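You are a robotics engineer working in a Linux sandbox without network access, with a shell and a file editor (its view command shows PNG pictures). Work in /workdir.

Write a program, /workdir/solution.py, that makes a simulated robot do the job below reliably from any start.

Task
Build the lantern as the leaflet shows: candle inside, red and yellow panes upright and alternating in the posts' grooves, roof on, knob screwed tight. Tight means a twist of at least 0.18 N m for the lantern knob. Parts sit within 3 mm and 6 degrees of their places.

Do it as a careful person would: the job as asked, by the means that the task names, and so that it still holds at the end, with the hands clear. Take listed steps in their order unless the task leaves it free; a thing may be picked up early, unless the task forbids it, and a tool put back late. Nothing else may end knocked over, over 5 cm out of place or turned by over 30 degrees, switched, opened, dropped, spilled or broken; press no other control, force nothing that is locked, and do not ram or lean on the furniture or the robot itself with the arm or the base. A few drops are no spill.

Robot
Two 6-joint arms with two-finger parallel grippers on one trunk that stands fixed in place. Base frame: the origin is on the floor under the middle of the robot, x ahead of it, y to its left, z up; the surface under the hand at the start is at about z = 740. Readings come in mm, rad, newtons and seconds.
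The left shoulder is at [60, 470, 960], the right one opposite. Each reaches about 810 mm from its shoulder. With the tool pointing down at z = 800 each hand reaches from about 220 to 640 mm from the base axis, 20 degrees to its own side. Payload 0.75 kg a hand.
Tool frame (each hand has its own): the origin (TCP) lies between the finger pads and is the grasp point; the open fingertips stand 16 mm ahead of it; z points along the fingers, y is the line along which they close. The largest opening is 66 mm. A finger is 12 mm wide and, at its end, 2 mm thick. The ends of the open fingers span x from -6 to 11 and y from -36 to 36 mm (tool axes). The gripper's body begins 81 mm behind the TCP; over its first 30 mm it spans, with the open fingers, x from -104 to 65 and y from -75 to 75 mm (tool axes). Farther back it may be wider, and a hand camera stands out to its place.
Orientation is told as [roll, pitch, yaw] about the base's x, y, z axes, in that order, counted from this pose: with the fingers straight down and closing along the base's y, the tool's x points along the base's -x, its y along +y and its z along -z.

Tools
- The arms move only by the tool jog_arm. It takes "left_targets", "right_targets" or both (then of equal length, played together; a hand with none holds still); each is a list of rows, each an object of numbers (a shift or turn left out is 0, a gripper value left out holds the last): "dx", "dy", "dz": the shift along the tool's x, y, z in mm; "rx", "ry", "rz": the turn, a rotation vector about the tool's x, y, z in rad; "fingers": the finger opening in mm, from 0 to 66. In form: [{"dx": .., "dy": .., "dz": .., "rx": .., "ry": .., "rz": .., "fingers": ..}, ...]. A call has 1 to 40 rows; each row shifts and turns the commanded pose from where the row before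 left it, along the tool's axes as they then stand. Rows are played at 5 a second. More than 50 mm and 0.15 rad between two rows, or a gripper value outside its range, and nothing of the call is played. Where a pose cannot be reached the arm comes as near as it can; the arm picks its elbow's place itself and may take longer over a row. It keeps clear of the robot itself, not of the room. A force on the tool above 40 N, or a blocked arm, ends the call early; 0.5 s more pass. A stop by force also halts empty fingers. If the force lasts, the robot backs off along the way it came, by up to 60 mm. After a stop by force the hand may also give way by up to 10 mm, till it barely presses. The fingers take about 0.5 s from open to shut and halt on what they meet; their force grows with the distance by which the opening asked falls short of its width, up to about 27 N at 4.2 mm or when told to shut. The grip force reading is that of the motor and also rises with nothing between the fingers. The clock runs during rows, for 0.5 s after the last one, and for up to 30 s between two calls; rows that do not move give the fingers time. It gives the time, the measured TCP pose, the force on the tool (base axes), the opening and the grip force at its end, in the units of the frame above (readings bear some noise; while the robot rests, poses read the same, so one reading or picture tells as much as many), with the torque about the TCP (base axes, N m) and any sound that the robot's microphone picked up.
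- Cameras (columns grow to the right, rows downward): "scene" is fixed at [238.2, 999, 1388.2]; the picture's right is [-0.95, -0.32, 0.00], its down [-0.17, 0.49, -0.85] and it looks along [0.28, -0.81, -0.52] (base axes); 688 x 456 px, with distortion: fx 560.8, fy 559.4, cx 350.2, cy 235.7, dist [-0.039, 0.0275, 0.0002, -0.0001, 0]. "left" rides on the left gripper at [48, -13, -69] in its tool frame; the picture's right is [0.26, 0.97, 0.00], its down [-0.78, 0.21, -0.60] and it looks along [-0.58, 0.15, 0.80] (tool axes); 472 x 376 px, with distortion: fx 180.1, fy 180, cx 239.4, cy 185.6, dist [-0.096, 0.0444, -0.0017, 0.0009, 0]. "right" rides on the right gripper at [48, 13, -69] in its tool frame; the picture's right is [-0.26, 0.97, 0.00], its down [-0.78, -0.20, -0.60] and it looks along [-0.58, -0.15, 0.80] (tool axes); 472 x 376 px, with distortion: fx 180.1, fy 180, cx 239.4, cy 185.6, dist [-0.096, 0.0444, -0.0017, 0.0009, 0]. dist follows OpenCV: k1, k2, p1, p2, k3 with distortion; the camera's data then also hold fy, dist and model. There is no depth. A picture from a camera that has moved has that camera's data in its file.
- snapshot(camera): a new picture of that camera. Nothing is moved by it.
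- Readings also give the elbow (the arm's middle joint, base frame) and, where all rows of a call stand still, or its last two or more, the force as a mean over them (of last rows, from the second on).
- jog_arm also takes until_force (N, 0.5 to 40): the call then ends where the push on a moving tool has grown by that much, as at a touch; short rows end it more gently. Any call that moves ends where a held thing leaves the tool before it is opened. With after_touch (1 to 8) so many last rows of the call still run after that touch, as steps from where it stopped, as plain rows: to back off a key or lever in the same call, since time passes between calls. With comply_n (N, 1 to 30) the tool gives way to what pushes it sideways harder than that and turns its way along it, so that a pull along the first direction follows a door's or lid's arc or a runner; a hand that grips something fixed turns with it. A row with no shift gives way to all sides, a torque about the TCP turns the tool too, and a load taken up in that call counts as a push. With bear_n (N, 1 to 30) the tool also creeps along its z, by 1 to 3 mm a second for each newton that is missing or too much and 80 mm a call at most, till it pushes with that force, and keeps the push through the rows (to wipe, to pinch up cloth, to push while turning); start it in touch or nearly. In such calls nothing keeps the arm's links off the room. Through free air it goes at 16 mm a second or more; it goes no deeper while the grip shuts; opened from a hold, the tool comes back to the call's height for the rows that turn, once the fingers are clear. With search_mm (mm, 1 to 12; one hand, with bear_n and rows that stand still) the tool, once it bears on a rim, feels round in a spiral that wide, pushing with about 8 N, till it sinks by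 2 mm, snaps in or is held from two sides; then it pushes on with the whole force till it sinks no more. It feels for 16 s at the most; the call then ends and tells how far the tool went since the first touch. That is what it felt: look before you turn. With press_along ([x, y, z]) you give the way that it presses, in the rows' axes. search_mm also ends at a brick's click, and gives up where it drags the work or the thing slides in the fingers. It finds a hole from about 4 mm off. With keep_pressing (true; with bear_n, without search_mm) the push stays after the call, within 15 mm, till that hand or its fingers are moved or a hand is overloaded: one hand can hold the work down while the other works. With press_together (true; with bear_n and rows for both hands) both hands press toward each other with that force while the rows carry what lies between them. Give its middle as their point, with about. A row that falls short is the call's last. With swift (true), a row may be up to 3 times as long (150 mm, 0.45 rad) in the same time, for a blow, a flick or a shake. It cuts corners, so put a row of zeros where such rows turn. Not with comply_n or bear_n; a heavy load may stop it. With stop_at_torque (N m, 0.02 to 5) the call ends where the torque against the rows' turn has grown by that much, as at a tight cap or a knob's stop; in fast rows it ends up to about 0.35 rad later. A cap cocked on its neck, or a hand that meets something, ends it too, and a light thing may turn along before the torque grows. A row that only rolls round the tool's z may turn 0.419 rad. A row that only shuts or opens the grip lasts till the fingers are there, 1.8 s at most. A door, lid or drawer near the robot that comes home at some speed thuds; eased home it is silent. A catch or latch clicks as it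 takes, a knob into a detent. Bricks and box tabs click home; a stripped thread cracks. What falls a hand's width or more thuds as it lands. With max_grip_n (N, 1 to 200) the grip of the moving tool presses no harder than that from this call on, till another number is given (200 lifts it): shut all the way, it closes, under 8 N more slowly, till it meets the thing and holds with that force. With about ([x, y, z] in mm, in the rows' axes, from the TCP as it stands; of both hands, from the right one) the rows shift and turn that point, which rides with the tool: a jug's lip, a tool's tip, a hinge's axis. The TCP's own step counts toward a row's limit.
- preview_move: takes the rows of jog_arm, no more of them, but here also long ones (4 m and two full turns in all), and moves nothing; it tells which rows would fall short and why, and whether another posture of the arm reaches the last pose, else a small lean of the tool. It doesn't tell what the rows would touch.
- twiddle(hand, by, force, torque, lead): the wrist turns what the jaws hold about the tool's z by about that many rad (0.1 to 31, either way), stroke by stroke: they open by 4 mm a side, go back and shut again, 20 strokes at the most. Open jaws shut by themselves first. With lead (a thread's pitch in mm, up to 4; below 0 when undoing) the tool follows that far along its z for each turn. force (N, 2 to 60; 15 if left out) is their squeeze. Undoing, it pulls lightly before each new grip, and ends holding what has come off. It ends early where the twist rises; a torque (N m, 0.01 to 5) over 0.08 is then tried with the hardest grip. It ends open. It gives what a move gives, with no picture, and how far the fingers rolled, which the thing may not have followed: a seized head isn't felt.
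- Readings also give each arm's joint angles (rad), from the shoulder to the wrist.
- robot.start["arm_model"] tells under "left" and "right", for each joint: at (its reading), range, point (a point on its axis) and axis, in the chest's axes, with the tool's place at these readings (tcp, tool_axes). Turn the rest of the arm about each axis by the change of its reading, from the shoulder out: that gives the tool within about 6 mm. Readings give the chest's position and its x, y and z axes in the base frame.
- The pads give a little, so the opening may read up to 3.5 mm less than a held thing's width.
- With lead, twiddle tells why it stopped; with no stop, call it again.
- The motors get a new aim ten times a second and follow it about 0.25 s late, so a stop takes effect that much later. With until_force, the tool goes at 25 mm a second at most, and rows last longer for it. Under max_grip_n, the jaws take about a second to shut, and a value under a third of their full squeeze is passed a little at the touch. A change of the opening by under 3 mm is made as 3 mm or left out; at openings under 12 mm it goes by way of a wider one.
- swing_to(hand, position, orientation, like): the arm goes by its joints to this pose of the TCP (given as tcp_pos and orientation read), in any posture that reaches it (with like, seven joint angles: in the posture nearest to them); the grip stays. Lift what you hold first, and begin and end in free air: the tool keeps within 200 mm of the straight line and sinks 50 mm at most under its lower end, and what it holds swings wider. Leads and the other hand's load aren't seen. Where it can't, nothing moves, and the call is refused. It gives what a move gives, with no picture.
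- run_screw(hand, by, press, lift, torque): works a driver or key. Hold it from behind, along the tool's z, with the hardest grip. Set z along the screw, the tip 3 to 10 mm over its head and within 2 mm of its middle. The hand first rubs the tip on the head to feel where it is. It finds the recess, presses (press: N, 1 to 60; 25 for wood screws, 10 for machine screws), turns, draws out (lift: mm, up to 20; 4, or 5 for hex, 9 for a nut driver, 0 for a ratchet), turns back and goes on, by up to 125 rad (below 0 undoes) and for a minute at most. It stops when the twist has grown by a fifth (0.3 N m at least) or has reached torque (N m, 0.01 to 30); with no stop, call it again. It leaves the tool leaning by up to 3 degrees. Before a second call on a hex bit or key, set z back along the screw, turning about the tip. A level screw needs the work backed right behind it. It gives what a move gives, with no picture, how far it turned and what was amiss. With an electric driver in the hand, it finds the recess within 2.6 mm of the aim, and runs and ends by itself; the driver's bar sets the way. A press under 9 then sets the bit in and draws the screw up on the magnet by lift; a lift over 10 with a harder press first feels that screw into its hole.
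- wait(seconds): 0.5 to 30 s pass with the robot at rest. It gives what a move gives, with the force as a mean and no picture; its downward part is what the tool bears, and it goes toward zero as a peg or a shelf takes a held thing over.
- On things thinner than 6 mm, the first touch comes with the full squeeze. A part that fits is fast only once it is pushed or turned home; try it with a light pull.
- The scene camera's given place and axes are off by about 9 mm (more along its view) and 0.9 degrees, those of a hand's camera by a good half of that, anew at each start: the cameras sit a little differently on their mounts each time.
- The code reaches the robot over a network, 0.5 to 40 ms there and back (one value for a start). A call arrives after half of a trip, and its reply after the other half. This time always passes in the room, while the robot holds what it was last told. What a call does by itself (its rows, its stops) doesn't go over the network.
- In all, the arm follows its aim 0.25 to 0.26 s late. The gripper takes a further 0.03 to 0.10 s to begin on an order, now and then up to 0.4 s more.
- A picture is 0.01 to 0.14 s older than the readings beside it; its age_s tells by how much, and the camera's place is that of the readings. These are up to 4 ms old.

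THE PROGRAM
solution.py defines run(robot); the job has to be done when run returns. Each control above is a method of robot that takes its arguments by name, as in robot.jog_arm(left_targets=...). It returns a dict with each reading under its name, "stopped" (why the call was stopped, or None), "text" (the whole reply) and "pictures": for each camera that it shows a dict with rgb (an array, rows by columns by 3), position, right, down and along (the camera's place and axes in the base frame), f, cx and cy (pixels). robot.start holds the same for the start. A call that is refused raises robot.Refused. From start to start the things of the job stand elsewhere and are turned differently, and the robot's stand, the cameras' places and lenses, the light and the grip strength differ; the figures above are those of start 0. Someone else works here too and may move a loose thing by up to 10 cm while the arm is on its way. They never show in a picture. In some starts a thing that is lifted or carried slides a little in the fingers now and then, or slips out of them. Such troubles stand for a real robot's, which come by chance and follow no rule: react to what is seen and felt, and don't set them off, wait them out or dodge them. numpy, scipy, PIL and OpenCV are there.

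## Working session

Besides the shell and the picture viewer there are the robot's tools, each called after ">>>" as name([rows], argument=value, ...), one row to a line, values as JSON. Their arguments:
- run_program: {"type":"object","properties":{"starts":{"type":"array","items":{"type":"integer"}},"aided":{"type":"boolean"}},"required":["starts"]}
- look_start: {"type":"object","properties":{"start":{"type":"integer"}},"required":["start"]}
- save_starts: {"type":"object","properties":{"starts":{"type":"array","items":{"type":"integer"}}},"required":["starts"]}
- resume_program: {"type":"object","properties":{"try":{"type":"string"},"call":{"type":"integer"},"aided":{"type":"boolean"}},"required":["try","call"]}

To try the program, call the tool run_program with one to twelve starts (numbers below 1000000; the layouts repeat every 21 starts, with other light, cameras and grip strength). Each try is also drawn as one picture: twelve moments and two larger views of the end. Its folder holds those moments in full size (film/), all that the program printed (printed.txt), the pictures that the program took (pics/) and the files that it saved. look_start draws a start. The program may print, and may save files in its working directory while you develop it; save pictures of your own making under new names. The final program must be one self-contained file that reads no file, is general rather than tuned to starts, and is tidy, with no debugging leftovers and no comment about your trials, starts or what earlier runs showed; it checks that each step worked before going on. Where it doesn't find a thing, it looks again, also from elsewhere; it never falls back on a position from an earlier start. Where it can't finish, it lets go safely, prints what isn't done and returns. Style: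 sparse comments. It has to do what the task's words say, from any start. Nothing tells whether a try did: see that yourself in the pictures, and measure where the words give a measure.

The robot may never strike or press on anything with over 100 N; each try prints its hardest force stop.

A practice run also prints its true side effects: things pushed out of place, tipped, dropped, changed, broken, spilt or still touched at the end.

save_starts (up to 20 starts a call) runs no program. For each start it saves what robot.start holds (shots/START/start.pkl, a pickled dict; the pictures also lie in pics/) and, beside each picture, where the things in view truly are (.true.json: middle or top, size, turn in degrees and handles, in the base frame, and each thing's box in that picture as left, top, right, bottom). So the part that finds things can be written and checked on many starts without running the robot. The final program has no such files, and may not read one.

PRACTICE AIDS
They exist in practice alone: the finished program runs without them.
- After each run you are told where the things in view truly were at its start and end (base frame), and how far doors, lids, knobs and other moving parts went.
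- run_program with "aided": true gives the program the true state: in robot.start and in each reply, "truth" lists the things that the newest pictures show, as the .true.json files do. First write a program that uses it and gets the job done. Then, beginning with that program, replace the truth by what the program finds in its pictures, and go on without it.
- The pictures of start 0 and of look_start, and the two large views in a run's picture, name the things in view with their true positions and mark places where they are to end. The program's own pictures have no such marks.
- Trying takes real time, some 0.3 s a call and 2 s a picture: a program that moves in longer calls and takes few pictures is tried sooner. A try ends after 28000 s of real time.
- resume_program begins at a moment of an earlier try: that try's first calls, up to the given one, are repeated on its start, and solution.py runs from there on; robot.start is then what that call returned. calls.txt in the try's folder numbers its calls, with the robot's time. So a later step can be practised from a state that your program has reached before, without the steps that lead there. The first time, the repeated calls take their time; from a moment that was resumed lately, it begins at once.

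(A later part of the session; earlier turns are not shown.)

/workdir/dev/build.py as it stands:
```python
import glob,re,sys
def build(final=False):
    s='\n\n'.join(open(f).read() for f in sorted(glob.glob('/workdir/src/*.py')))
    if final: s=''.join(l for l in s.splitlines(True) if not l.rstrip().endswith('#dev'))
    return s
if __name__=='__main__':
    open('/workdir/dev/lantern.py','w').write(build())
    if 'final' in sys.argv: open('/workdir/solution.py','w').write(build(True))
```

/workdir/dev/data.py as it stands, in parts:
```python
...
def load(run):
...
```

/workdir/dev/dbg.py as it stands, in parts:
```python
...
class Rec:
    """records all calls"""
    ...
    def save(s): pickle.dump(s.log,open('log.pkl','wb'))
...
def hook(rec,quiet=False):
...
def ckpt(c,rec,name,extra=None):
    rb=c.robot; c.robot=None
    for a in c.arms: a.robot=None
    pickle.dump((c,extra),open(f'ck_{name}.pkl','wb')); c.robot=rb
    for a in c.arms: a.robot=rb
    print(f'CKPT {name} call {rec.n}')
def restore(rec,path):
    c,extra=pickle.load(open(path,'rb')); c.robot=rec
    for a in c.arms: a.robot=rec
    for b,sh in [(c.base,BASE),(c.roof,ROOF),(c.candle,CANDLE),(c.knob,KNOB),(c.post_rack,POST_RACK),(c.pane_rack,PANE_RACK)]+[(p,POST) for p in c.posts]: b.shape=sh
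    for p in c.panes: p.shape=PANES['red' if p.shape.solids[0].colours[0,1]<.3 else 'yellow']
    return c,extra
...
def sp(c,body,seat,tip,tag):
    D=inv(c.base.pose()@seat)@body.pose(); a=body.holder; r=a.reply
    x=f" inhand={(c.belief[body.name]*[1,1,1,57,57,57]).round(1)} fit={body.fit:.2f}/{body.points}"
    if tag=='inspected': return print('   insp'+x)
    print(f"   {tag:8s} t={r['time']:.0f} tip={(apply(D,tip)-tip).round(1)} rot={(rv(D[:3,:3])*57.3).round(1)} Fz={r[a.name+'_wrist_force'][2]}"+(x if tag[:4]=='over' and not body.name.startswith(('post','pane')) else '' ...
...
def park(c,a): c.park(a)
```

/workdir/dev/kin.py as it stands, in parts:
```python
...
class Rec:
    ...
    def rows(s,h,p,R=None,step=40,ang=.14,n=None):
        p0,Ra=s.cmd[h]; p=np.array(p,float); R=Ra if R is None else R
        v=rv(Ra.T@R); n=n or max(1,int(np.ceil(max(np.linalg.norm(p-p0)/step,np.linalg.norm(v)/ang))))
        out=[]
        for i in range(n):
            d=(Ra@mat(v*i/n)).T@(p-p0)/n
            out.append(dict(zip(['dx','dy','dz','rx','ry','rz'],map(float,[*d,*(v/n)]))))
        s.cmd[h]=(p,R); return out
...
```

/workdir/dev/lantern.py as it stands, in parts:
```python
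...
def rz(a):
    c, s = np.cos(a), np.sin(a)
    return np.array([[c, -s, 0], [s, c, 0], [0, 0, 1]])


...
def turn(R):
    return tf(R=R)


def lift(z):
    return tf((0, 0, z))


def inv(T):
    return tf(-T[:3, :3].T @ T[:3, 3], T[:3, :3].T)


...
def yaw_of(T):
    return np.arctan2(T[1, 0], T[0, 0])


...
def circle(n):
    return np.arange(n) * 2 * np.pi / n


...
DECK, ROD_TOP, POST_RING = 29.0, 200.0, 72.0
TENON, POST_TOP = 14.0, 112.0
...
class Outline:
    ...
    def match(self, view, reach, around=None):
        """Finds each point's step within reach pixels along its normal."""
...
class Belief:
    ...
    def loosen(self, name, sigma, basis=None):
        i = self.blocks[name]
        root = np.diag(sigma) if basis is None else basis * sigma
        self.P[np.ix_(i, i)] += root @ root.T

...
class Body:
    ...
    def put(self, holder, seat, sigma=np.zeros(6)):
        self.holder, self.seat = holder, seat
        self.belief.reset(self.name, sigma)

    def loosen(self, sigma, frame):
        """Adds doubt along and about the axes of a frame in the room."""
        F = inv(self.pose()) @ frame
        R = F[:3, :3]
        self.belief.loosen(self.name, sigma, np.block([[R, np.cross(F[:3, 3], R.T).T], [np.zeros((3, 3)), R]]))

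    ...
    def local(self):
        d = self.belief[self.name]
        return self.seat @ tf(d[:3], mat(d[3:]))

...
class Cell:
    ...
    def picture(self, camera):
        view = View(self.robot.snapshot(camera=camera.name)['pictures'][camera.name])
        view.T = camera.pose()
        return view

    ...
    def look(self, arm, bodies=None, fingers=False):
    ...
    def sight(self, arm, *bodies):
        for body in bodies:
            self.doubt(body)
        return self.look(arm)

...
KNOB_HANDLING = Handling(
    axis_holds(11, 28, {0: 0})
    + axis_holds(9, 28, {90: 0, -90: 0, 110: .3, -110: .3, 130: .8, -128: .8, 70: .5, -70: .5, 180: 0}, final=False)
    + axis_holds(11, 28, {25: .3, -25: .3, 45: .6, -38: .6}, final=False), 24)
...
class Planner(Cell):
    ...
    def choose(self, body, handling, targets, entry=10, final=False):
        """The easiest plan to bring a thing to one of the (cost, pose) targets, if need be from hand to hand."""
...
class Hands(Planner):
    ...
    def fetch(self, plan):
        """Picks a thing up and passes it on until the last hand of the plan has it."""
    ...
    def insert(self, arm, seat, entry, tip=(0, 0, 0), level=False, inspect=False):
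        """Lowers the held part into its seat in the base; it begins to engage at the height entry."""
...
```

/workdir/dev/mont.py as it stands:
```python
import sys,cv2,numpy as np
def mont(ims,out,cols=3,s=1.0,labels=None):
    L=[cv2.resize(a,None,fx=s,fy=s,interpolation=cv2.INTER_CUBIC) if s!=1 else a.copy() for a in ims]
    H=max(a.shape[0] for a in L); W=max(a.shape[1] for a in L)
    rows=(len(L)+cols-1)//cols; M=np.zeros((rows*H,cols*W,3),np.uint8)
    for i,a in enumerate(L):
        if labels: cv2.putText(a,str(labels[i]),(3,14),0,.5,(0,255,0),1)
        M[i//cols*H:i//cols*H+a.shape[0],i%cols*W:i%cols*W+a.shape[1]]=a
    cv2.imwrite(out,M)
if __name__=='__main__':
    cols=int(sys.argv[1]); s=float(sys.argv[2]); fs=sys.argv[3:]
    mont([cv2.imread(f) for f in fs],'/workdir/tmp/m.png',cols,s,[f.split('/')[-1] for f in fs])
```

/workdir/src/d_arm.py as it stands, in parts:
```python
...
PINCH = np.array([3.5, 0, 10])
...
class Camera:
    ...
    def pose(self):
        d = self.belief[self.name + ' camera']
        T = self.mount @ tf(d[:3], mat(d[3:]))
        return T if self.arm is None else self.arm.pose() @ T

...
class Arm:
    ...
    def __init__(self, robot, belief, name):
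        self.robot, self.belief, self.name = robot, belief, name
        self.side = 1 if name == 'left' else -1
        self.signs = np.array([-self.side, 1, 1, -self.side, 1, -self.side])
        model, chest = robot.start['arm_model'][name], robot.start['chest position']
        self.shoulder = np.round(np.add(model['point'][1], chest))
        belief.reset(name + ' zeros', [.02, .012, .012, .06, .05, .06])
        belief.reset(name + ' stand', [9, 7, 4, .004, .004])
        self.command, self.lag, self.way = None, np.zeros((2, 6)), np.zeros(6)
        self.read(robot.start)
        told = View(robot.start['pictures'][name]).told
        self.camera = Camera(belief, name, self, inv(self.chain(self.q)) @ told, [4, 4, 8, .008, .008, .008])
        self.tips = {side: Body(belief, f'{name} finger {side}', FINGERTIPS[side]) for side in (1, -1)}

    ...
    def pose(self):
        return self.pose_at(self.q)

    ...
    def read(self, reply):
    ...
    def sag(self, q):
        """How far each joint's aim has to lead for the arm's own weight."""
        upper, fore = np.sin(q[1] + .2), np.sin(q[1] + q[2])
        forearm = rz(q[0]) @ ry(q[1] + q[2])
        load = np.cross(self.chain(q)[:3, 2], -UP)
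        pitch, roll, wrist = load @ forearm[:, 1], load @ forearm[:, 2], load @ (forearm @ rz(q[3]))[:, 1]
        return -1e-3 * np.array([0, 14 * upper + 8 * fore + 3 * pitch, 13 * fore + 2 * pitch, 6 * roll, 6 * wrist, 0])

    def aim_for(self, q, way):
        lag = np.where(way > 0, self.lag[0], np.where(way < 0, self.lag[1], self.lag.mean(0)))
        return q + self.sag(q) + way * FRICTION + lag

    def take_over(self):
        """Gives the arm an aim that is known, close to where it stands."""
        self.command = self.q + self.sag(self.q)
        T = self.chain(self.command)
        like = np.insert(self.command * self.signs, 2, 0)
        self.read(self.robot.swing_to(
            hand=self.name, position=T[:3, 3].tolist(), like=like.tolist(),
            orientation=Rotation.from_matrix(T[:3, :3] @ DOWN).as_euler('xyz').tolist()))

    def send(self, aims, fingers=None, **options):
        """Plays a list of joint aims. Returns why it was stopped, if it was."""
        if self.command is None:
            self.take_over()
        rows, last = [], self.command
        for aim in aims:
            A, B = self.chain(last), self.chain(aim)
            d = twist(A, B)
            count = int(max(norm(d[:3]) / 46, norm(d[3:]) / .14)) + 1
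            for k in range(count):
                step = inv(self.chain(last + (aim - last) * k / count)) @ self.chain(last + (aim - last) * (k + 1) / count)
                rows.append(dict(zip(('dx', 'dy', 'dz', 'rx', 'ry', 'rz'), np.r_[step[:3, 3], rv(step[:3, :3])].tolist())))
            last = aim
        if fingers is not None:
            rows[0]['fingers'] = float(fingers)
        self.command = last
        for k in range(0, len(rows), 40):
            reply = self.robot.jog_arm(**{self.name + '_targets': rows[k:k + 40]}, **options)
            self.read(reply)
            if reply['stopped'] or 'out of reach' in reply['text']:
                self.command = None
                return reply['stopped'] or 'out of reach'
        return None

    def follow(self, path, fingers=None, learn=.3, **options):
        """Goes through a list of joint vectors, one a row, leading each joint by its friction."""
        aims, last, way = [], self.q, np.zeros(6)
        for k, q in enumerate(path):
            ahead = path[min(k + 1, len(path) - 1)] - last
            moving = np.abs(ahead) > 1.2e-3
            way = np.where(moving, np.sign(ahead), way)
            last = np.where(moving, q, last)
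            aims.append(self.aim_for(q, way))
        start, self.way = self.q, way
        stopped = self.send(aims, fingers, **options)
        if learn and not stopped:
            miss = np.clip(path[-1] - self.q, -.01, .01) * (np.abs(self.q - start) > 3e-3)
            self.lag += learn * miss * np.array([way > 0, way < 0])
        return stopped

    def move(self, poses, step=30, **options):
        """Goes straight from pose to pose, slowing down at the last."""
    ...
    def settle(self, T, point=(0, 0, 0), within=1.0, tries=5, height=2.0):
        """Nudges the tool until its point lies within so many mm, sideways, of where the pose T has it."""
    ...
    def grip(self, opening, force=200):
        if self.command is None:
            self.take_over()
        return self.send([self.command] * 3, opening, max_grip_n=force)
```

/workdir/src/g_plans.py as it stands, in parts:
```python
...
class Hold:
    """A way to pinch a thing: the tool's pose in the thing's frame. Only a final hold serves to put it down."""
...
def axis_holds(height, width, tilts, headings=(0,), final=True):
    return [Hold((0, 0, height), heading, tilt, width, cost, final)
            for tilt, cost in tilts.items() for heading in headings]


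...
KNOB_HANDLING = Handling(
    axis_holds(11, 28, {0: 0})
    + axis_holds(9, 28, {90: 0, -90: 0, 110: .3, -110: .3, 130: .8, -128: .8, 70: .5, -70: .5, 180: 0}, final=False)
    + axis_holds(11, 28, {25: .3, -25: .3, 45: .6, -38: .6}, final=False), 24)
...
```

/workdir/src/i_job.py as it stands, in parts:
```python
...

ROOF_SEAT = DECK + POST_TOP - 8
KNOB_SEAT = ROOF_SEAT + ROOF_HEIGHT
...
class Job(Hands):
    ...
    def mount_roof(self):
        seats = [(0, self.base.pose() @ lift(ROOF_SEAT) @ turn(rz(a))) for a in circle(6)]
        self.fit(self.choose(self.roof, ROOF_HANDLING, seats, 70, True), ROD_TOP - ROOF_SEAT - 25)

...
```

>>> resume_program(try="016_start19", call=295)

```text
start 19: the program ran to its end; ended at 677 s after 18 calls; force stops 0; side effects: lantern roof is still touched; picture: runs/018_start19/film.png
truly, at the start (base frame, mm): lantern base middle [465.0, 169.0, 840.0], turned 93.0 degrees; battery candle middle [532.0, -49.0, 775.0], turned -12.0 degrees; lantern post middle [413.0, 450.0, 811.0], turned 159.0 degrees; lantern post middle [393.0, 399.0, 811.0], turned 159.0 degrees; lantern post middle [373.0, 348.0, 811.0], turned 159.0 degrees; lantern post middle [460.0, 432.0, 811.0], turned 159.0 degrees; lantern post middle [440.0, 381.0, 811.0], turned 159.0 degrees; lantern post middle [420.0, 330.0, 811.0], turned 159.0 degrees; yellow lantern pane middle [390.0, -13.0, 802.0], turned -86.0 degrees; red lantern pane middle [396.0, -106.0, 802.0], turned -86.0 degrees; yellow lantern pane middle [402.0, -199.0, 802.0], turned -86.0 degrees; red lantern pane middle [454.0, -9.0, 802.0], turned -86.0 degrees; yellow lantern pane middle [460.0, -102.0, 802.0], turned -86.0 degrees; red lantern pane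 middle [466.0, -195.0, 802.0], turned -86.0 degrees; lantern roof middle [633.0, 482.0, 768.0], turned -87.0 degrees; lantern knob middle [591.0, -252.0, 754.0], turned 122.0 degrees
truly, at the end (base frame, mm): lantern base middle [465.0, 169.0, 840.0], turned 93.0 degrees; battery candle middle [466.0, 169.0, 805.0], turned -25.0 degrees; lantern post middle [461.0, 241.0, 817.0], turned 93.0 degrees; lantern post middle [401.0, 201.0, 817.0], turned 153.0 degrees; lantern post middle [469.0, 97.0, 817.0], turned -84.0 degrees; lantern post middle [525.0, 208.0, 817.0], turned 33.0 degrees; lantern post middle [404.0, 129.0, 817.0], turned -147.0 degrees; lantern post middle [530.0, 137.0, 817.0], turned -27.0 degrees; yellow lantern pane middle [402.0, 166.0, 824.0], turned 92.0 degrees; red lantern pane middle [528.0, 172.0, 824.0], turned -87.0 degrees; yellow lantern pane middle [494.0, 224.0, 824.0], turned 153.0 degrees; red lantern pane middle [431.0, 221.0, 824.0], turned 33.0 degrees; yellow lantern pane middle [500.0, 117.0, 824.0], turned 33.0 degrees; red lantern pane middle [436.0, 113.0, 824.0], turned 153.0 degrees; lantern roof middle [387.0, 110.0, 1069.0], turned 93.0 degrees; pane holder middle [430.0, -104.0, 751.0], turned -86.0 degrees
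fetch roof 0.5 l0 [466. 169. 873.]
   shut t=634 err=[-0.7 -0.3 -0.2] w=33.3 g=29.8
CKPT roof call 8
```

```bash
cd /workdir/dev; python3 - <<'E'
from dbg import *; from mont import mont
S=pickle.load(open('/workdir/runs/018_start19/shots.pkl','rb')); ims=[]
for v,P in S:
    im=cv2.resize((255*(v.rgb[...,::-1]/255.)**.7).astype('uint8'),None,fx=1.7,fy=1.7,interpolation=cv2.INTER_CUBIC)
    ims.append(im[:520])
mont(ims,'/workdir/tmp/m.png',2,1)
E
```

```text
(no output)
```

View /workdir/tmp/m.png

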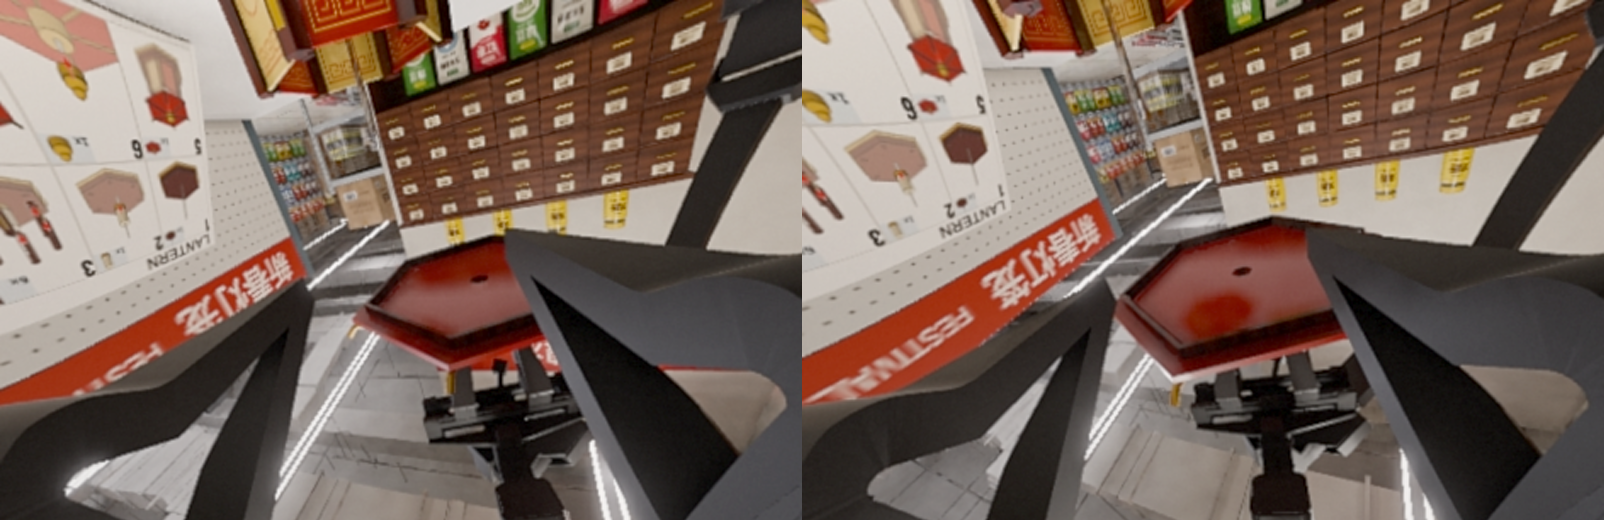

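```bash
cd /workdir; python3 - <<'E'
p='src/i_job.py'; s=open(p).read()
s=s.replace("ROOF_SEAT = DECK + POST_TOP - 8","ROOF_SEAT = DECK + POST_TOP - 7")
s=s.replace("seats, 70, True), ROD_TOP - ROOF_SEAT - 25)","seats, 66, True), ROD_TOP - ROOF_SEAT - 6)")
open(p,'w').write(s)
E
cd dev; python3 build.py; cd ..
cat > solution.py <<'E'
import sys; sys.path.insert(0,'/workdir/dev')
from dbg import *
def run(robot):
    rec=Rec(robot); hook(rec,True)
    try: go(rec)
    finally: rec.save()
def go(rec):
    c,target=restore(rec,'/workdir/runs/018_start19/ck_roof.pkl'); a,b=c.left,c.right
    seat=inv(c.base.pose())@target; seat[2,3]=ROOF_SEAT
    c.insert(a,seat,60,level=True)
    c.roof.loosen([1,1,3,.02,.02,.05],c.roof.pose()); c.look(a); print('roof',c.belief['roof'],c.roof.fit)
    ckpt(c,rec,'roofed')
    seats = [(0, c.base.pose() @ lift(KNOB_SEAT) @ turn(rz(x))) for x in circle(12)]
    plan=c.choose(c.knob, KNOB_HANDLING, seats, 15, True); a=c.fetch(plan); c.sight(a,c.knob)
    seat=inv(c.base.pose())@plan.target
    c.go(a,c.base.pose()@seat@lift(30)@inv(c.knob.local())); c.sight(a,c.knob,c.base); sp(c,c.knob,seat,(0,0,0),'over')
    ckpt(c,rec,'knob',seat)
E
```

```text
(no output)
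```

>>> resume_program(try="018_start19", call=303)

```text
start 19: the program ran to its end; ended at 707 s after 36 calls; force stops 0; side effects: lantern knob is still touched; picture: runs/019_start19/film.png
truly, at the start (base frame, mm): lantern base middle [465.0, 169.0, 840.0], turned 93.0 degrees; battery candle middle [532.0, -49.0, 775.0], turned -12.0 degrees; lantern post middle [413.0, 450.0, 811.0], turned 159.0 degrees; lantern post middle [393.0, 399.0, 811.0], turned 159.0 degrees; lantern post middle [373.0, 348.0, 811.0], turned 159.0 degrees; lantern post middle [460.0, 432.0, 811.0], turned 159.0 degrees; lantern post middle [440.0, 381.0, 811.0], turned 159.0 degrees; lantern post middle [420.0, 330.0, 811.0], turned 159.0 degrees; yellow lantern pane middle [390.0, -13.0, 802.0], turned -86.0 degrees; red lantern pane middle [396.0, -106.0, 802.0], turned -86.0 degrees; yellow lantern pane middle [402.0, -199.0, 802.0], turned -86.0 degrees; red lantern pane middle [454.0, -9.0, 802.0], turned -86.0 degrees; yellow lantern pane middle [460.0, -102.0, 802.0], turned -86.0 degrees; red lantern pane middle [466.0, -195.0, 802.0], turned -86.0 degrees; lantern roof middle [633.0, 482.0, 768.0], turned -87.0 degrees; lantern knob middle [591.0, -252.0, 754.0], turned 122.0 degrees
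truly, at the end (base frame, mm): lantern base middle [465.0, 169.0, 840.0], turned 93.0 degrees; lantern post middle [461.0, 241.0, 817.0], turned 93.0 degrees; lantern post middle [401.0, 201.0, 817.0], turned 153.0 degrees; lantern post middle [469.0, 97.0, 817.0], turned -84.0 degrees; lantern post middle [404.0, 129.0, 817.0], turned -147.0 degrees; lantern post middle [529.0, 137.0, 817.0], turned -27.0 degrees; yellow lantern pane middle [402.0, 166.0, 824.0], turned 92.0 degrees; red lantern pane middle [431.0, 221.0, 824.0], turned 33.0 degrees; yellow lantern pane middle [500.0, 117.0, 824.0], turned 33.0 degrees; red lantern pane middle [436.0, 113.0, 824.0], turned 153.0 degrees; lantern roof middle [465.0, 168.0, 900.0], turned 93.0 degrees; lantern knob middle [465.0, 171.0, 977.0], turned -4.0 degrees; pane holder middle [430.0, -104.0, 751.0], turned -86.0 degrees; post holder middle [416.0, 390.0, 752.0], turned -111.0 degrees; leaflet middle [832.0, 106.0, 873.0], turned -96.0 degrees
   over (0, 0) t=650 tip=[ 0.4 -1.9 61.9] rot=[-0.6 -0.  -0.4] Fz=0.4 inhand=[ 0.4 -0.2  0.3  0.2 -0.8  0.3] fit=0.75/129
   over (0, 0) t=653 tip=[ 0.4 -0.3 66.2] rot=[ 0.  -0.1  0.1] Fz=1.2 inhand=[ 0.4 -0.2  0.3  0.2 -0.8  0.3] fit=0.71/129
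   tried    t=655 tip=[ 0.2  0.3 54.7] rot=[ 0.1 -0.1  0.1] Fz=1.5
   home     t=657 tip=[-0.9 -0.6 -1.4] rot=[0.3 0.1 0.4] Fz=8.2
roof [ 0.97  0.48 -1.51  0.01 -0.01 -0.01] 0.8877607305164661
CKPT roofed call 11
fetch knob 6.5 r-110>l0 [466. 170. 930.]
   shut t=680 err=[-0.1 -2.1  1.7] w=27.7 g=30.1
   shut t=698 err=[-0.4  0.6  0.2] w=27.7 g=30.2
   over     t=707 tip=[-1.9 -0.4 28. ] rot=[ 0.4  0.3 -0.1] Fz=-3.6 inhand=[ 0.7 -0.1 -0.8 -0.7  0.7  0.4] fit=0.82/63
CKPT knob call 36
```

```bash
cd /workdir; cat > solution.py <<'E'
import sys,re; sys.path.insert(0,'/workdir/dev')
from dbg import *
def run(robot):
    rec=Rec(robot); hook(rec,True)
    try: go(rec)
    finally: rec.save()
def extra(r): return ' | '.join(l for l in r['text'].splitlines() if not re.match(r'(left_|right_|chest|time|left joints|right joints)',l))
def go(rec):
    c,seat=restore(rec,'/workdir/runs/019_start19/ck_knob.pkl'); a=c.left; k=c.knob
    seat[2,3]=188
    tool=lambda h,r=0:c.base.pose()@seat@lift(h)@turn(rz(-r))@inv(k.local())
    for h in (20,17,13,10,7,4):
        c.move(a,tool(h),step=3,learn=.5*(h>12)); sp(c,k,seat,(0,0,0),f'h{h}')
    c.sight(a,k,c.base); sp(c,k,seat,(0,0,0),'over'); print(a.q)
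    for n in range(3):
        r=rec.twiddle(hand='left',by=12.,lead=1.5,torque=.25); a.read(r); print(extra(r),r['left_tcp_pos'],r['left_moment'],r['left_grip_width'],r['time'],a.q)
        c.picture(a.camera)
E
```

```text
(no output)
```

>>> resume_program(try="019_start19", call=339)

```text
start 19: the program ran to its end; ended at 846 s after 13 calls; force stops 0; side effects: none; picture: runs/020_start19/film.png
truly, at the start (base frame, mm): lantern base middle [465.0, 169.0, 840.0], turned 93.0 degrees; battery candle middle [532.0, -49.0, 775.0], turned -12.0 degrees; lantern post middle [413.0, 450.0, 811.0], turned 159.0 degrees; lantern post middle [393.0, 399.0, 811.0], turned 159.0 degrees; lantern post middle [373.0, 348.0, 811.0], turned 159.0 degrees; lantern post middle [460.0, 432.0, 811.0], turned 159.0 degrees; lantern post middle [440.0, 381.0, 811.0], turned 159.0 degrees; lantern post middle [420.0, 330.0, 811.0], turned 159.0 degrees; yellow lantern pane middle [390.0, -13.0, 802.0], turned -86.0 degrees; red lantern pane middle [396.0, -106.0, 802.0], turned -86.0 degrees; yellow lantern pane middle [402.0, -199.0, 802.0], turned -86.0 degrees; red lantern pane middle [454.0, -9.0, 802.0], turned -86.0 degrees; yellow lantern pane middle [460.0, -102.0, 802.0], turned -86.0 degrees; red lantern pane middle [466.0, -195.0, 802.0], turned -86.0 degrees; lantern roof middle [633.0, 482.0, 768.0], turned -87.0 degrees; lantern knob middle [591.0, -252.0, 754.0], turned 122.0 degrees
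truly, at the end (base frame, mm): lantern base middle [465.0, 169.0, 840.0], turned 93.0 degrees; lantern post middle [461.0, 241.0, 817.0], turned 93.0 degrees; lantern post middle [401.0, 201.0, 817.0], turned 153.0 degrees; lantern post middle [469.0, 97.0, 817.0], turned -85.0 degrees; lantern post middle [404.0, 129.0, 817.0], turned -147.0 degrees; lantern post middle [529.0, 136.0, 817.0], turned -27.0 degrees; yellow lantern pane middle [402.0, 166.0, 824.0], turned 92.0 degrees; red lantern pane middle [431.0, 221.0, 824.0], turned 33.0 degrees; yellow lantern pane middle [500.0, 117.0, 824.0], turned 33.0 degrees; red lantern pane middle [436.0, 113.0, 824.0], turned 153.0 degrees; lantern roof middle [465.0, 168.0, 900.0], turned 93.0 degrees; lantern knob middle [465.0, 169.0, 954.0], turned -64.0 degrees; pane holder middle [430.0, -104.0, 751.0], turned -86.0 degrees; post holder middle [416.0, 390.0, 752.0], turned -111.0 degrees; leaflet middle [832.0, 106.0, 873.0], turned -96.0 degrees
   h20      t=709 tip=[-1.2  0.6 19.5] rot=[0.1 0.1 0.4] Fz=3.6
   h17      t=710 tip=[-0.9  0.6 18.9] rot=[0.1 0.  0. ] Fz=1.8
   h13      t=711 tip=[-0.5  0.7 16.3] rot=[ 0.2  0.2 -0.1] Fz=6.6
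   h10      t=713 tip=[-0.3 -0.1 16. ] rot=[ 0.5  0.1 -0.1] Fz=14.5
   h7       t=714 tip=[-0.3  0.  16.1] rot=[ 0.9  0.  -0.1] Fz=16.2
   h4       t=716 tip=[-0.3 -0.  15.5] rot=[ 1.2 -0.  -0.1] Fz=14.1
   over     t=716 tip=[-2.9  0.  11.7] rot=[1.2 0.3 0.1] Fz=14.1 inhand=[-1.7  0.1 -4.8 -0.7  1.   0.7] fit=0.89/55
[-0.65  0.51  1.16  0.    1.43  1.42]
   STOP 8 twiddle the arm has no room for the strokes
fingers rolled: 0.82 | strokes: 4 | stopped: the arm has no room for the strokes [463.4, 168.4, 967.7] [-0.11, 0.0, 0.03] 25.2 746.9 [-0.64  0.53  1.12  0.01  1.49  3.06]
   STOP 10 twiddle the arm has no room for the strokes
fingers rolled: 0.052 | strokes: 3 | stopped: the arm has no room for the strokes [464.3, 167.3, 965.1] [0.02, 0.05, 0.13] 28.0 779.6 [-0.65  0.53  1.13  0.02  1.47  2.97]
fingers rolled: 0.052 | strokes: 3 [464.3, 168.1, 948.7] [-0.14, -0.05, 0.05] 65.8 846.3 [-0.66  0.55  1.14  0.04  1.45  3.05]
```

```bash
cd /workdir; cat $(ls -d runs/* | tail -1)/printed.txt | cut -c1-600 | head -8
```

```text
   h20      t=709 tip=[-1.2  0.6 19.5] rot=[0.1 0.1 0.4] Fz=3.6
   h17      t=710 tip=[-0.9  0.6 18.9] rot=[0.1 0.  0. ] Fz=1.8
   h13      t=711 tip=[-0.5  0.7 16.3] rot=[ 0.2  0.2 -0.1] Fz=6.6
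   h10      t=713 tip=[-0.3 -0.1 16. ] rot=[ 0.5  0.1 -0.1] Fz=14.5
   h7       t=714 tip=[-0.3  0.  16.1] rot=[ 0.9  0.  -0.1] Fz=16.2
   h4       t=716 tip=[-0.3 -0.  15.5] rot=[ 1.2 -0.  -0.1] Fz=14.1
   over     t=716 tip=[-2.9  0.  11.7] rot=[1.2 0.3 0.1] Fz=14.1 inhand=[-1.7  0.1 -4.8 -0.7  1.   0.7] fit=0.89/55
[-0.65  0.51  1.16  0.    1.43  1.42]
```

```bash
cd /workdir/dev; python3 - <<'E'
from dbg import *; from mont import mont
L=pickle.load(open('/workdir/runs/020_start19/log.pkl','rb'))
print(L[8][2]['text']); print([k for k in L[8][2] if not k.startswith(('left','right'))]); print([l for l in L[6][2]['text'].splitlines() if 'allow' in l])
ims=[r['pictures']['left']['rgb'][100:300,150:370,::-1] for n,k,r in L if n=='snapshot']
mont(ims,'/workdir/tmp/m.png',4,1.7)
E
tail -14 ../runs/020_start19/calls.txt
```

```text
time: 746.9
left_tcp_pos: [463.4, 168.4, 967.7]
left_orientation: [-0.005, 0.012, 2.581]
left_wrist_force: [-0.5, 1.2, 0.3]
left_moment: [-0.11, 0.0, 0.03]
left_grip_width: 25.2
left_grip_force: 14.1
left_joint angles: [0.644, 0.527, 0.0, 1.117, -0.005, 1.485, -3.058]
left_elbow: [222.0, 349.0, 1189.0]
right_tcp_pos: [363.0, -152.8, 984.1]
right_orientation: [-0.747, 1.25, -1.728]
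right_wrist_force: [-0.2, 0.2, -4.3]
right_moment: [0.04, -0.13, -0.15]
right_grip_width: 39.5
right_grip_force: 0.0
right_joint angles: [0.365, 0.492, 0.0, 1.663, 1.237, 1.646, 1.164]
right_elbow: [242.1, -401.0, 1196.0]
chest position: [-0.0, -0.0, 960.0]
chest axes: [[1.0, 0.0, 0.0001], [0.0, 1.0, 0.0], [-0.0001, 0.0, 1.0]]
fingers rolled: 0.82
strokes: 4
stopped: the arm has no room for the strokes
['stopped', 'text', 'time', 'chest position', 'chest axes', 'fingers rolled', 'strokes', 'pictures']
["left joints allow a turn about the tool's z of: [1.571, -4.363]"]
339 707.0 s snapshot
340 708.7 s jog_arm
341 709.9 s jog_arm
342 711.2 s jog_arm
343 712.8 s jog_arm
344 714.5 s jog_arm
345 716.4 s jog_arm
346 716.5 s snapshot
347 746.9 s twiddle
348 746.9 s snapshot
349 779.6 s twiddle
350 779.6 s snapshot
351 846.3 s twiddle
352 846.4 s snapshot
```

View /workdir/tmp/m.png

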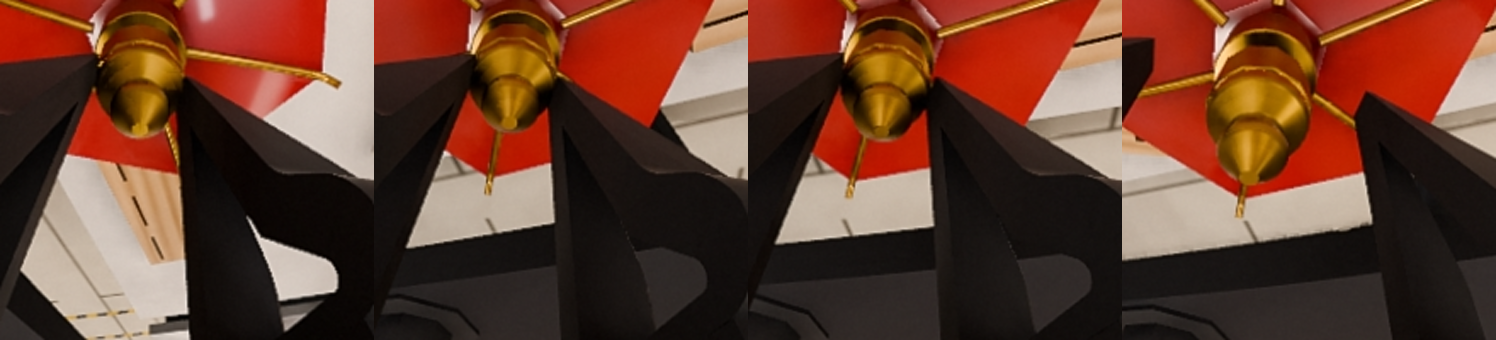

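```bash
cd /workdir/dev; python3 - <<'E'
from dbg import *
L=pickle.load(open('/workdir/runs/020_start19/log.pkl','rb'))
for n,k,r in L[:8]: print(n,r['left_tcp_pos'],r['left_wrist_force'],r['left_moment'],r['left_grip_width'],[ (t['centre'],t['tilt']) for t in r.get('truth',[]) if 'knob' in t['name']])
E
cd ..; python3 dev/mont.py 2 0.5 $(ls runs/019_start19/ov/* | tail -1) runs/020_start19/ov/*; python3 - <<'E'
import cv2,glob,sys
sys.path.insert(0,'/workdir/dev'); from mont import mont
f=[sorted(glob.glob('/workdir/runs/019_start19/ov/*'))[-1]]+sorted(glob.glob('/workdir/runs/020_start19/ov/*'))
mont([cv2.imread(x)[250:750,500:1000] for x in f],'/workdir/tmp/m.png',2,1.2)
E
```

```text
start [464.0, 167.3, 980.8] [-11.4, 7.0, -3.7] [-0.01, -0.09, 0.06] 26.9 []
jog_arm [464.8, 166.6, 968.8] [4.1, -2.1, 3.6] [0.1, 0.0, -0.1] 26.9 []
jog_arm [464.9, 166.3, 968.2] [3.3, -3.1, 1.8] [0.02, -0.1, 0.11] 26.6 []
jog_arm [464.6, 165.9, 965.7] [8.2, -6.1, 6.6] [0.05, 0.07, 0.01] 26.6 []
jog_arm [463.6, 166.3, 965.6] [2.8, -2.7, 14.5] [0.17, 0.22, 0.02] 26.3 []
jog_arm [463.6, 166.4, 965.5] [2.9, -2.2, 16.2] [0.18, 0.25, 0.03] 26.3 []
jog_arm [463.5, 166.4, 965.5] [-6.1, 6.0, 14.1] [0.19, 0.07, -0.1] 26.3 []Traceback (most recent call last):
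  File "<stdin>", line 3, in <module>
KeyError: 'left_tcp_pos'
```

View /workdir/tmp/m.png

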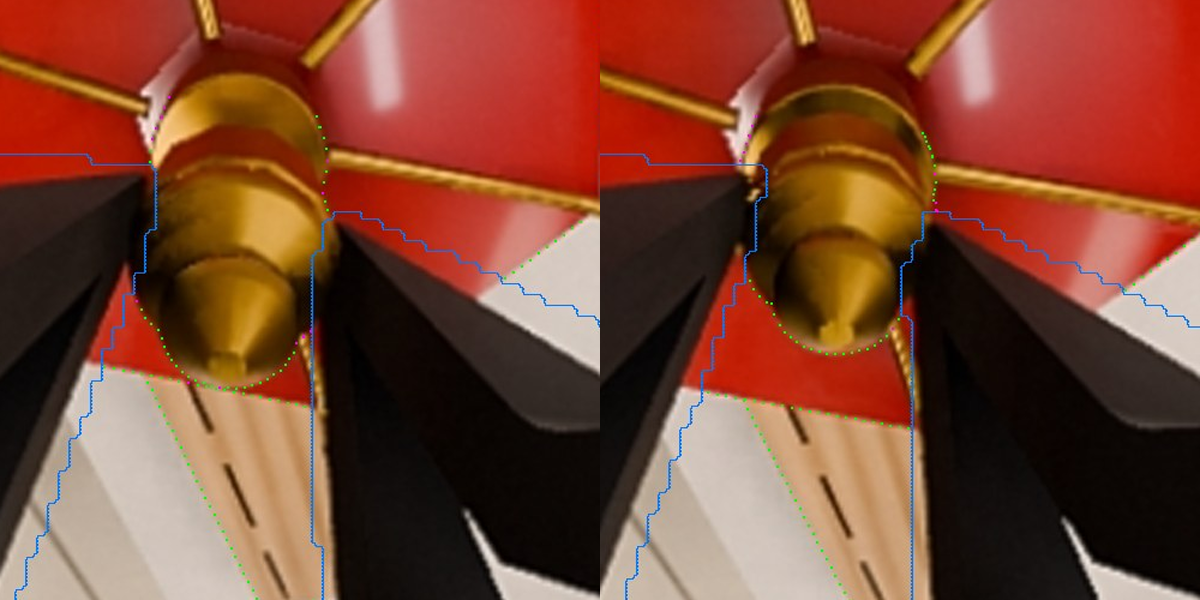

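```bash
cd /workdir; python3 - <<'E'
p='src/d_arm.py'; s=open(p).read()
a=s.index('        if fingers is not None:\n            rows[0]'); b=s.index('    def follow(')
s=s[:a]+'''        if fingers is not None:
            rows[0]['fingers'] = float(fingers)
        self.command = last
        return self.play(rows, **options)

    def play(self, rows, **options):
        for k in range(0, len(rows), 40):
            reply = self.robot.jog_arm(**{self.name + '_targets': rows[k:k + 40]}, **options)
            self.read(reply)
            if reply['stopped'] or 'out of reach' in reply['text']:
                self.command, self.adrift = self.aim_for(self.q, self.way), True
                return reply['stopped'] or 'out of reach'
        return None

    def roll(self, angle, step, **options):
        """Turns the hand about its own axis and nothing else."""
        count = int(abs(angle) / step) + 1
        self.command = self.command + [0, 0, 0, 0, 0, angle]
        self.way[5] = np.sign(angle)
        return self.play([{'rz': float(angle / count)}] * count, **options)

'''+s[b:]
s=s.replace("self.command, self.lag, self.way = None, np.zeros((2, 6)), np.zeros(6)","self.command, self.adrift, self.lag, self.way = None, True, np.zeros((2, 6)), np.zeros(6)")
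s=s.replace("        self.command = self.q + self.sag(self.q)\n","        self.command, self.adrift = self.q + self.sag(self.q), False\n")
open(p,'w').write(s)
p='src/g_plans.py'; s=open(p).read()
s=s.replace("    axis_holds(11, 28, {0: 0})\n","    [Hold((-PINCH[0], 0, 10), 0, 0, 28)]\n")
open(p,'w').write(s)
p='src/i_job.py'; s=open(p).read()
s=s.replace("ROOF_SEAT = DECK + POST_TOP - 7","ROOF_SEAT = 132.0")
open(p,'w').write(s)
E
cd dev; python3 build.py; python3 -c "
from dbg import *
print(KNOB_HANDLING.holds[0].pose)"; cd ..
cat > solution.py <<'E'
import sys,re; sys.path.insert(0,'/workdir/dev')
from dbg import *
def run(robot):
    rec=Rec(robot); hook(rec,True)
    try: go(rec)
    finally: rec.save()
def go(rec):
    c,_=restore(rec,'/workdir/runs/019_start19/ck_roofed.pkl'); k=c.knob
    for a in c.arms: a.read(rec.start)
    seats = [(0, c.base.pose() @ lift(KNOB_SEAT) @ turn(rz(x))) for x in circle(12)]
    plan=c.choose(k, KNOB_HANDLING, seats, 15, True); a=c.fetch(plan); c.sight(a,k); c.park(c.right)
    seat=inv(c.base.pose())@plan.target
    def tool(h):
        T=c.base.pose()@seat@lift(h)@inv(k.local()); return T
    c.go(a,tool(35)); r=-2.7-a.q[5]; a.roll(r,.4); seat=seat@turn(rz(-r))
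    c.sight(a,k,c.base); c.move(a,tool(17),step=6,learn=.6); c.sight(a,k,c.base); sp(c,k,seat,(0,0,0),'over')
    c.move(a,tool(14),tool(9),step=2.5,learn=0); sp(c,k,seat,(0,0,0),'touch')
    def rep(tag):
        D=inv(c.base.pose()@lift(KNOB_SEAT))@k.pose(); r=a.reply
        print(f"{tag:8s} t={r['time']:.0f} knob={D[:3,3].round(1)} q6={a.q[5]:.2f} off={(a.command[5]-a.q[5])*1e3:.0f} F={r['left_wrist_force']} Mz={r['left_moment'][2]} w={a.opening} fit={k.fit:.2f} baseyaw={np.degrees(yaw_of(c.base.pose())):.1f}")
    for n in range(4): a.roll(1.35,.2); rep('turn')
    c.sight(a,k,c.base); rep('seen')
    G=a.pose(); c.move(a,lift(4)@G,step=2,learn=0); rep('pull'); c.move(a,G,step=2,learn=0)
    for n in range(12):
        D=inv(c.base.pose())@k.pose(); k.put(c.base,lift(D[2,3]),[.1,.1,1,.003,.003,0])
        a.grip(40); a.roll(-2.7-a.q[5],.41); c.sight(a,c.base); rep('back')
        G=k.pose()@turn(rz(yaw_of(inv(k.pose())@a.pose()@inv(KNOB_HANDLING.holds[0].pose))))@KNOB_HANDLING.holds[0].pose
        a.settle(G,PINCH,1.2,3,1.2); a.grip(0); k.put(a,inv(a.pose())@k.pose())
        c.move(a,lift(-2)@a.pose(),learn=0)
        s=a.roll(5.4,.2,stop_at_torque=.12); rep('turned')
        if s: print(a.reply['text'].splitlines()[-3:]); break
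    ckpt(c,rec,'snug')
    for n in range(8):
        a.roll(.04,.02); rep('nudge')
        if abs(a.reply['left_moment'][2])>.36: break
    a.grip(40); rep('open'); k.put(c.base,lift(KNOB_SEAT),[.1,.1,1,.003,.003,0]); c.sight(a,c.base); rep('end')
E
```

```text
[[-1.  0.  0.  0.]
 [ 0.  1.  0.  0.]
 [ 0.  0. -1. 20.]
 [ 0.  0.  0.  1.]]
```

>>> resume_program(try="019_start19", call=314)

```text
start 19: the program ran to its end; ended at 867 s after 99 calls; force stops 0; side effects: none; picture: runs/021_start19/film.png
truly, at the start (base frame, mm): lantern base middle [465.0, 169.0, 840.0], turned 93.0 degrees; battery candle middle [532.0, -49.0, 775.0], turned -12.0 degrees; lantern post middle [413.0, 450.0, 811.0], turned 159.0 degrees; lantern post middle [393.0, 399.0, 811.0], turned 159.0 degrees; lantern post middle [373.0, 348.0, 811.0], turned 159.0 degrees; lantern post middle [460.0, 432.0, 811.0], turned 159.0 degrees; lantern post middle [440.0, 381.0, 811.0], turned 159.0 degrees; lantern post middle [420.0, 330.0, 811.0], turned 159.0 degrees; yellow lantern pane middle [390.0, -13.0, 802.0], turned -86.0 degrees; red lantern pane middle [396.0, -106.0, 802.0], turned -86.0 degrees; yellow lantern pane middle [402.0, -199.0, 802.0], turned -86.0 degrees; red lantern pane middle [454.0, -9.0, 802.0], turned -86.0 degrees; yellow lantern pane middle [460.0, -102.0, 802.0], turned -86.0 degrees; red lantern pane middle [466.0, -195.0, 802.0], turned -86.0 degrees; lantern roof middle [633.0, 482.0, 768.0], turned -87.0 degrees; lantern knob middle [591.0, -252.0, 754.0], turned 122.0 degrees
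truly, at the end (base frame, mm): lantern base middle [465.0, 170.0, 840.0], turned 94.0 degrees; lantern post middle [460.0, 242.0, 817.0], turned 95.0 degrees; lantern post middle [401.0, 202.0, 817.0], turned 155.0 degrees; yellow lantern pane middle [403.0, 166.0, 824.0], turned 94.0 degrees; red lantern pane middle [430.0, 222.0, 824.0], turned 34.0 degrees; lantern roof middle [465.0, 170.0, 900.0], turned 91.0 degrees; lantern knob middle [465.0, 170.0, 948.0], turned -78.0 degrees; post holder middle [416.0, 390.0, 752.0], turned -111.0 degrees; pane holder middle [430.0, -104.0, 751.0], turned -86.0 degrees; leaflet middle [832.0, 106.0, 873.0], turned -96.0 degrees
.71 off=-0 F=[7.8, -5.2, 3.4] Mz=0.11 w=27.4 fit=0.83 baseyaw=90.9
back     t=755 knob=[-0.   0.1  4.5] q6=-2.68 off=-19 F=[0.1, 0.9, 0.9] Mz=-0.08 w=39.5 fit=0.76 baseyaw=90.9
turned   t=770 knob=[0.1 0.3 3.7] q6=2.72 off=2 F=[2.4, -1.3, 1.2] Mz=0.11 w=27.7 fit=0.76 baseyaw=90.9
back     t=775 knob=[-0.   0.   3.7] q6=-2.69 off=-10 F=[-2.9, 2.7, -0.8] Mz=-0.12 w=39.5 fit=0.73 baseyaw=91.4
turned   t=787 knob=[-1.   0.8  2.7] q6=2.70 off=8 F=[5.4, -3.8, 3.1] Mz=0.11 w=27.4 fit=0.73 baseyaw=91.4
back     t=792 knob=[-0.   0.   2.9] q6=-2.68 off=-23 F=[2.7, -1.6, 1.6] Mz=-0.08 w=40.3 fit=0.83 baseyaw=91.5
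turned   t=806 knob=[-0.1  0.8  2.1] q6=2.71 off=6 F=[0.3, -0.4, -2.0] Mz=0.13 w=27.7 fit=0.83 baseyaw=91.5
back     t=810 knob=[-0.   0.   2.2] q6=-2.68 off=-18 F=[-1.2, -0.1, 1.3] Mz=-0.08 w=39.5 fit=0.78 baseyaw=91.5
turned   t=824 knob=[-0.6  0.6  1.9] q6=2.71 off=4 F=[1.1, -1.5, -0.9] Mz=0.17 w=28.0 fit=0.78 baseyaw=91.5
back     t=829 knob=[-0.   0.1  1.2] q6=-2.68 off=-19 F=[4.1, -3.8, 1.4] Mz=-0.09 w=39.8 fit=0.78 baseyaw=91.5
turned   t=841 knob=[-1.1  0.8  0.2] q6=2.70 off=2 F=[5.4, -5.9, 4.2] Mz=0.1 w=27.7 fit=0.78 baseyaw=91.5
back     t=846 knob=[-0.   0.   0.3] q6=-2.68 off=-20 F=[-0.1, -0.3, -1.3] Mz=-0.1 w=39.8 fit=0.78 baseyaw=91.5
   STOP 92 jog_arm stopped in row 27 (left hand): the torque grew by the amount asked; the commanded pose is now the measured one
turned   t=860 knob=[-0.5  0.3 -0.6] q6=2.39 off=2 F=[4.6, -3.7, 1.3] Mz=-0.28 w=27.4 fit=0.78 baseyaw=91.5
['chest position: [-0.0, -0.0, 960.0]', 'chest axes: [[1.0, 0.0, 0.0], [0.0, 1.0, 0.0], [0.0, 0.0, 1.0]]', 'stopped in row 27 (left hand): the torque grew by the amount asked; the commanded pose is now the measured one']
CKPT snug call 92
nudge    t=862 knob=[-0.5  0.3 -0.6] q6=2.40 off=30 F=[4.5, -3.2, 1.7] Mz=0.32 w=27.4 fit=0.78 baseyaw=91.5
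nudge    t=863 knob=[-0.5  0.3 -0.6] q6=2.44 off=35 F=[4.8, -4.7, 1.5] Mz=0.3 w=27.4 fit=0.78 baseyaw=91.5
nudge    t=864 knob=[-0.4  0.1 -0.6] q6=2.48 off=35 F=[6.0, -5.0, 4.4] Mz=0.33 w=27.4 fit=0.78 baseyaw=91.5
nudge    t=865 knob=[-0.4  0.1 -0.6] q6=2.52 off=34 F=[3.8, -4.1, 2.3] Mz=0.34 w=27.4 fit=0.78 baseyaw=91.5
nudge    t=866 knob=[-0.3  0.1 -0.6] q6=2.55 off=38 F=[4.2, -5.2, 1.6] Mz=0.39 w=27.4 fit=0.78 baseyaw=91.5
open     t=867 knob=[-0.5 -0.1 -0.6] q6=2.56 off=26 F=[4.0, -3.8, 1.5] Mz=0.09 w=40.3 fit=0.78 baseyaw=91.5
end      t=867 knob=[-0.2 -0.   0.2] q6=2.56 off=26 F=[4.0, -3.8, 1.5] Mz=0.09 w=40.3 fit=0.77 baseyaw=91.5
```

```bash
cd /workdir; cat $(ls -d runs/* | tail -1)/printed.txt | cut -c1-200 | head -22
```

```text
fetch knob 7.2 r-110>l0 [466. 170. 928.]
   shut t=678 err=[-0.3  0.5 -0.5] w=27.4 g=30.1
   shut t=699 err=[-1.4  1.1 -2.6] w=27.4 g=30.3
   over     t=718 tip=[ 1.8 -0.3 13.2] rot=[-0.   0.9  0.6] Fz=1.6 inhand=[ 0.4  0.  -0.5 -0.1  1.2  0.2] fit=0.90/62
   touch    t=720 tip=[ 0.7 -0.3 11.8] rot=[-0.1  0.  -0.1] Fz=6.6
turn     t=722 knob=[ 0.1  0.5 11.1] q6=-1.32 off=6 F=[-3.2, 2.9, 1.8] Mz=0.1 w=27.4 fit=0.90 baseyaw=91.1
turn     t=724 knob=[ 0.   0.9 10.4] q6=0.04 off=0 F=[-1.7, 2.0, 2.4] Mz=0.13 w=27.4 fit=0.90 baseyaw=91.1
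turn     t=726 knob=[-0.1 -0.4 10.2] q6=1.39 off=4 F=[1.9, -1.8, 3.3] Mz=0.06 w=27.4 fit=0.90 baseyaw=91.1
turn     t=728 knob=[-0.5 -0.5  9.2] q6=2.73 off=5 F=[-3.4, 2.9, -0.5] Mz=0.12 w=27.4 fit=0.90 baseyaw=91.1
seen     t=728 knob=[-0.3 -0.4  9.3] q6=2.73 off=5 F=[-3.4, 2.9, -0.5] Mz=0.12 w=27.4 fit=0.87 baseyaw=90.8
pull     t=730 knob=[-1.4 -0.7 14.7] q6=2.74 off=-6 F=[-1.0, 0.6, -4.8] Mz=-0.06 w=27.4 fit=0.87 baseyaw=90.8
back     t=737 knob=[-0.   0.   5.5] q6=-2.68 off=-20 F=[-5.9, 4.7, -1.6] Mz=-0.07 w=40.6 fit=0.83 baseyaw=90.9
turned   t=750 knob=[-0.7  0.3  5.4] q6=2.71 off=-0 F=[7.8, -5.2, 3.4] Mz=0.11 w=27.4 fit=0.83 baseyaw=90.9
back     t=755 knob=[-0.   0.1  4.5] q6=-2.68 off=-19 F=[0.1, 0.9, 0.9] Mz=-0.08 w=39.5 fit=0.76 baseyaw=90.9
turned   t=770 knob=[0.1 0.3 3.7] q6=2.72 off=2 F=[2.4, -1.3, 1.2] Mz=0.11 w=27.7 fit=0.76 baseyaw=90.9
back     t=775 knob=[-0.   0.   3.7] q6=-2.69 off=-10 F=[-2.9, 2.7, -0.8] Mz=-0.12 w=39.5 fit=0.73 baseyaw=91.4
turned   t=787 knob=[-1.   0.8  2.7] q6=2.70 off=8 F=[5.4, -3.8, 3.1] Mz=0.11 w=27.4 fit=0.73 baseyaw=91.4
back     t=792 knob=[-0.   0.   2.9] q6=-2.68 off=-23 F=[2.7, -1.6, 1.6] Mz=-0.08 w=40.3 fit=0.83 baseyaw=91.5
turned   t=806 knob=[-0.1  0.8  2.1] q6=2.71 off=6 F=[0.3, -0.4, -2.0] Mz=0.13 w=27.7 fit=0.83 baseyaw=91.5
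back     t=810 knob=[-0.   0.   2.2] q6=-2.68 off=-18 F=[-1.2, -0.1, 1.3] Mz=-0.08 w=39.5 fit=0.78 baseyaw=91.5
turned   t=824 knob=[-0.6  0.6  1.9] q6=2.71 off=4 F=[1.1, -1.5, -0.9] Mz=0.17 w=28.0 fit=0.78 baseyaw=91.5
back     t=829 knob=[-0.   0.1  1.2] q6=-2.68 off=-19 F=[4.1, -3.8, 1.4] Mz=-0.09 w=39.8 fit=0.78 baseyaw=91.5
```

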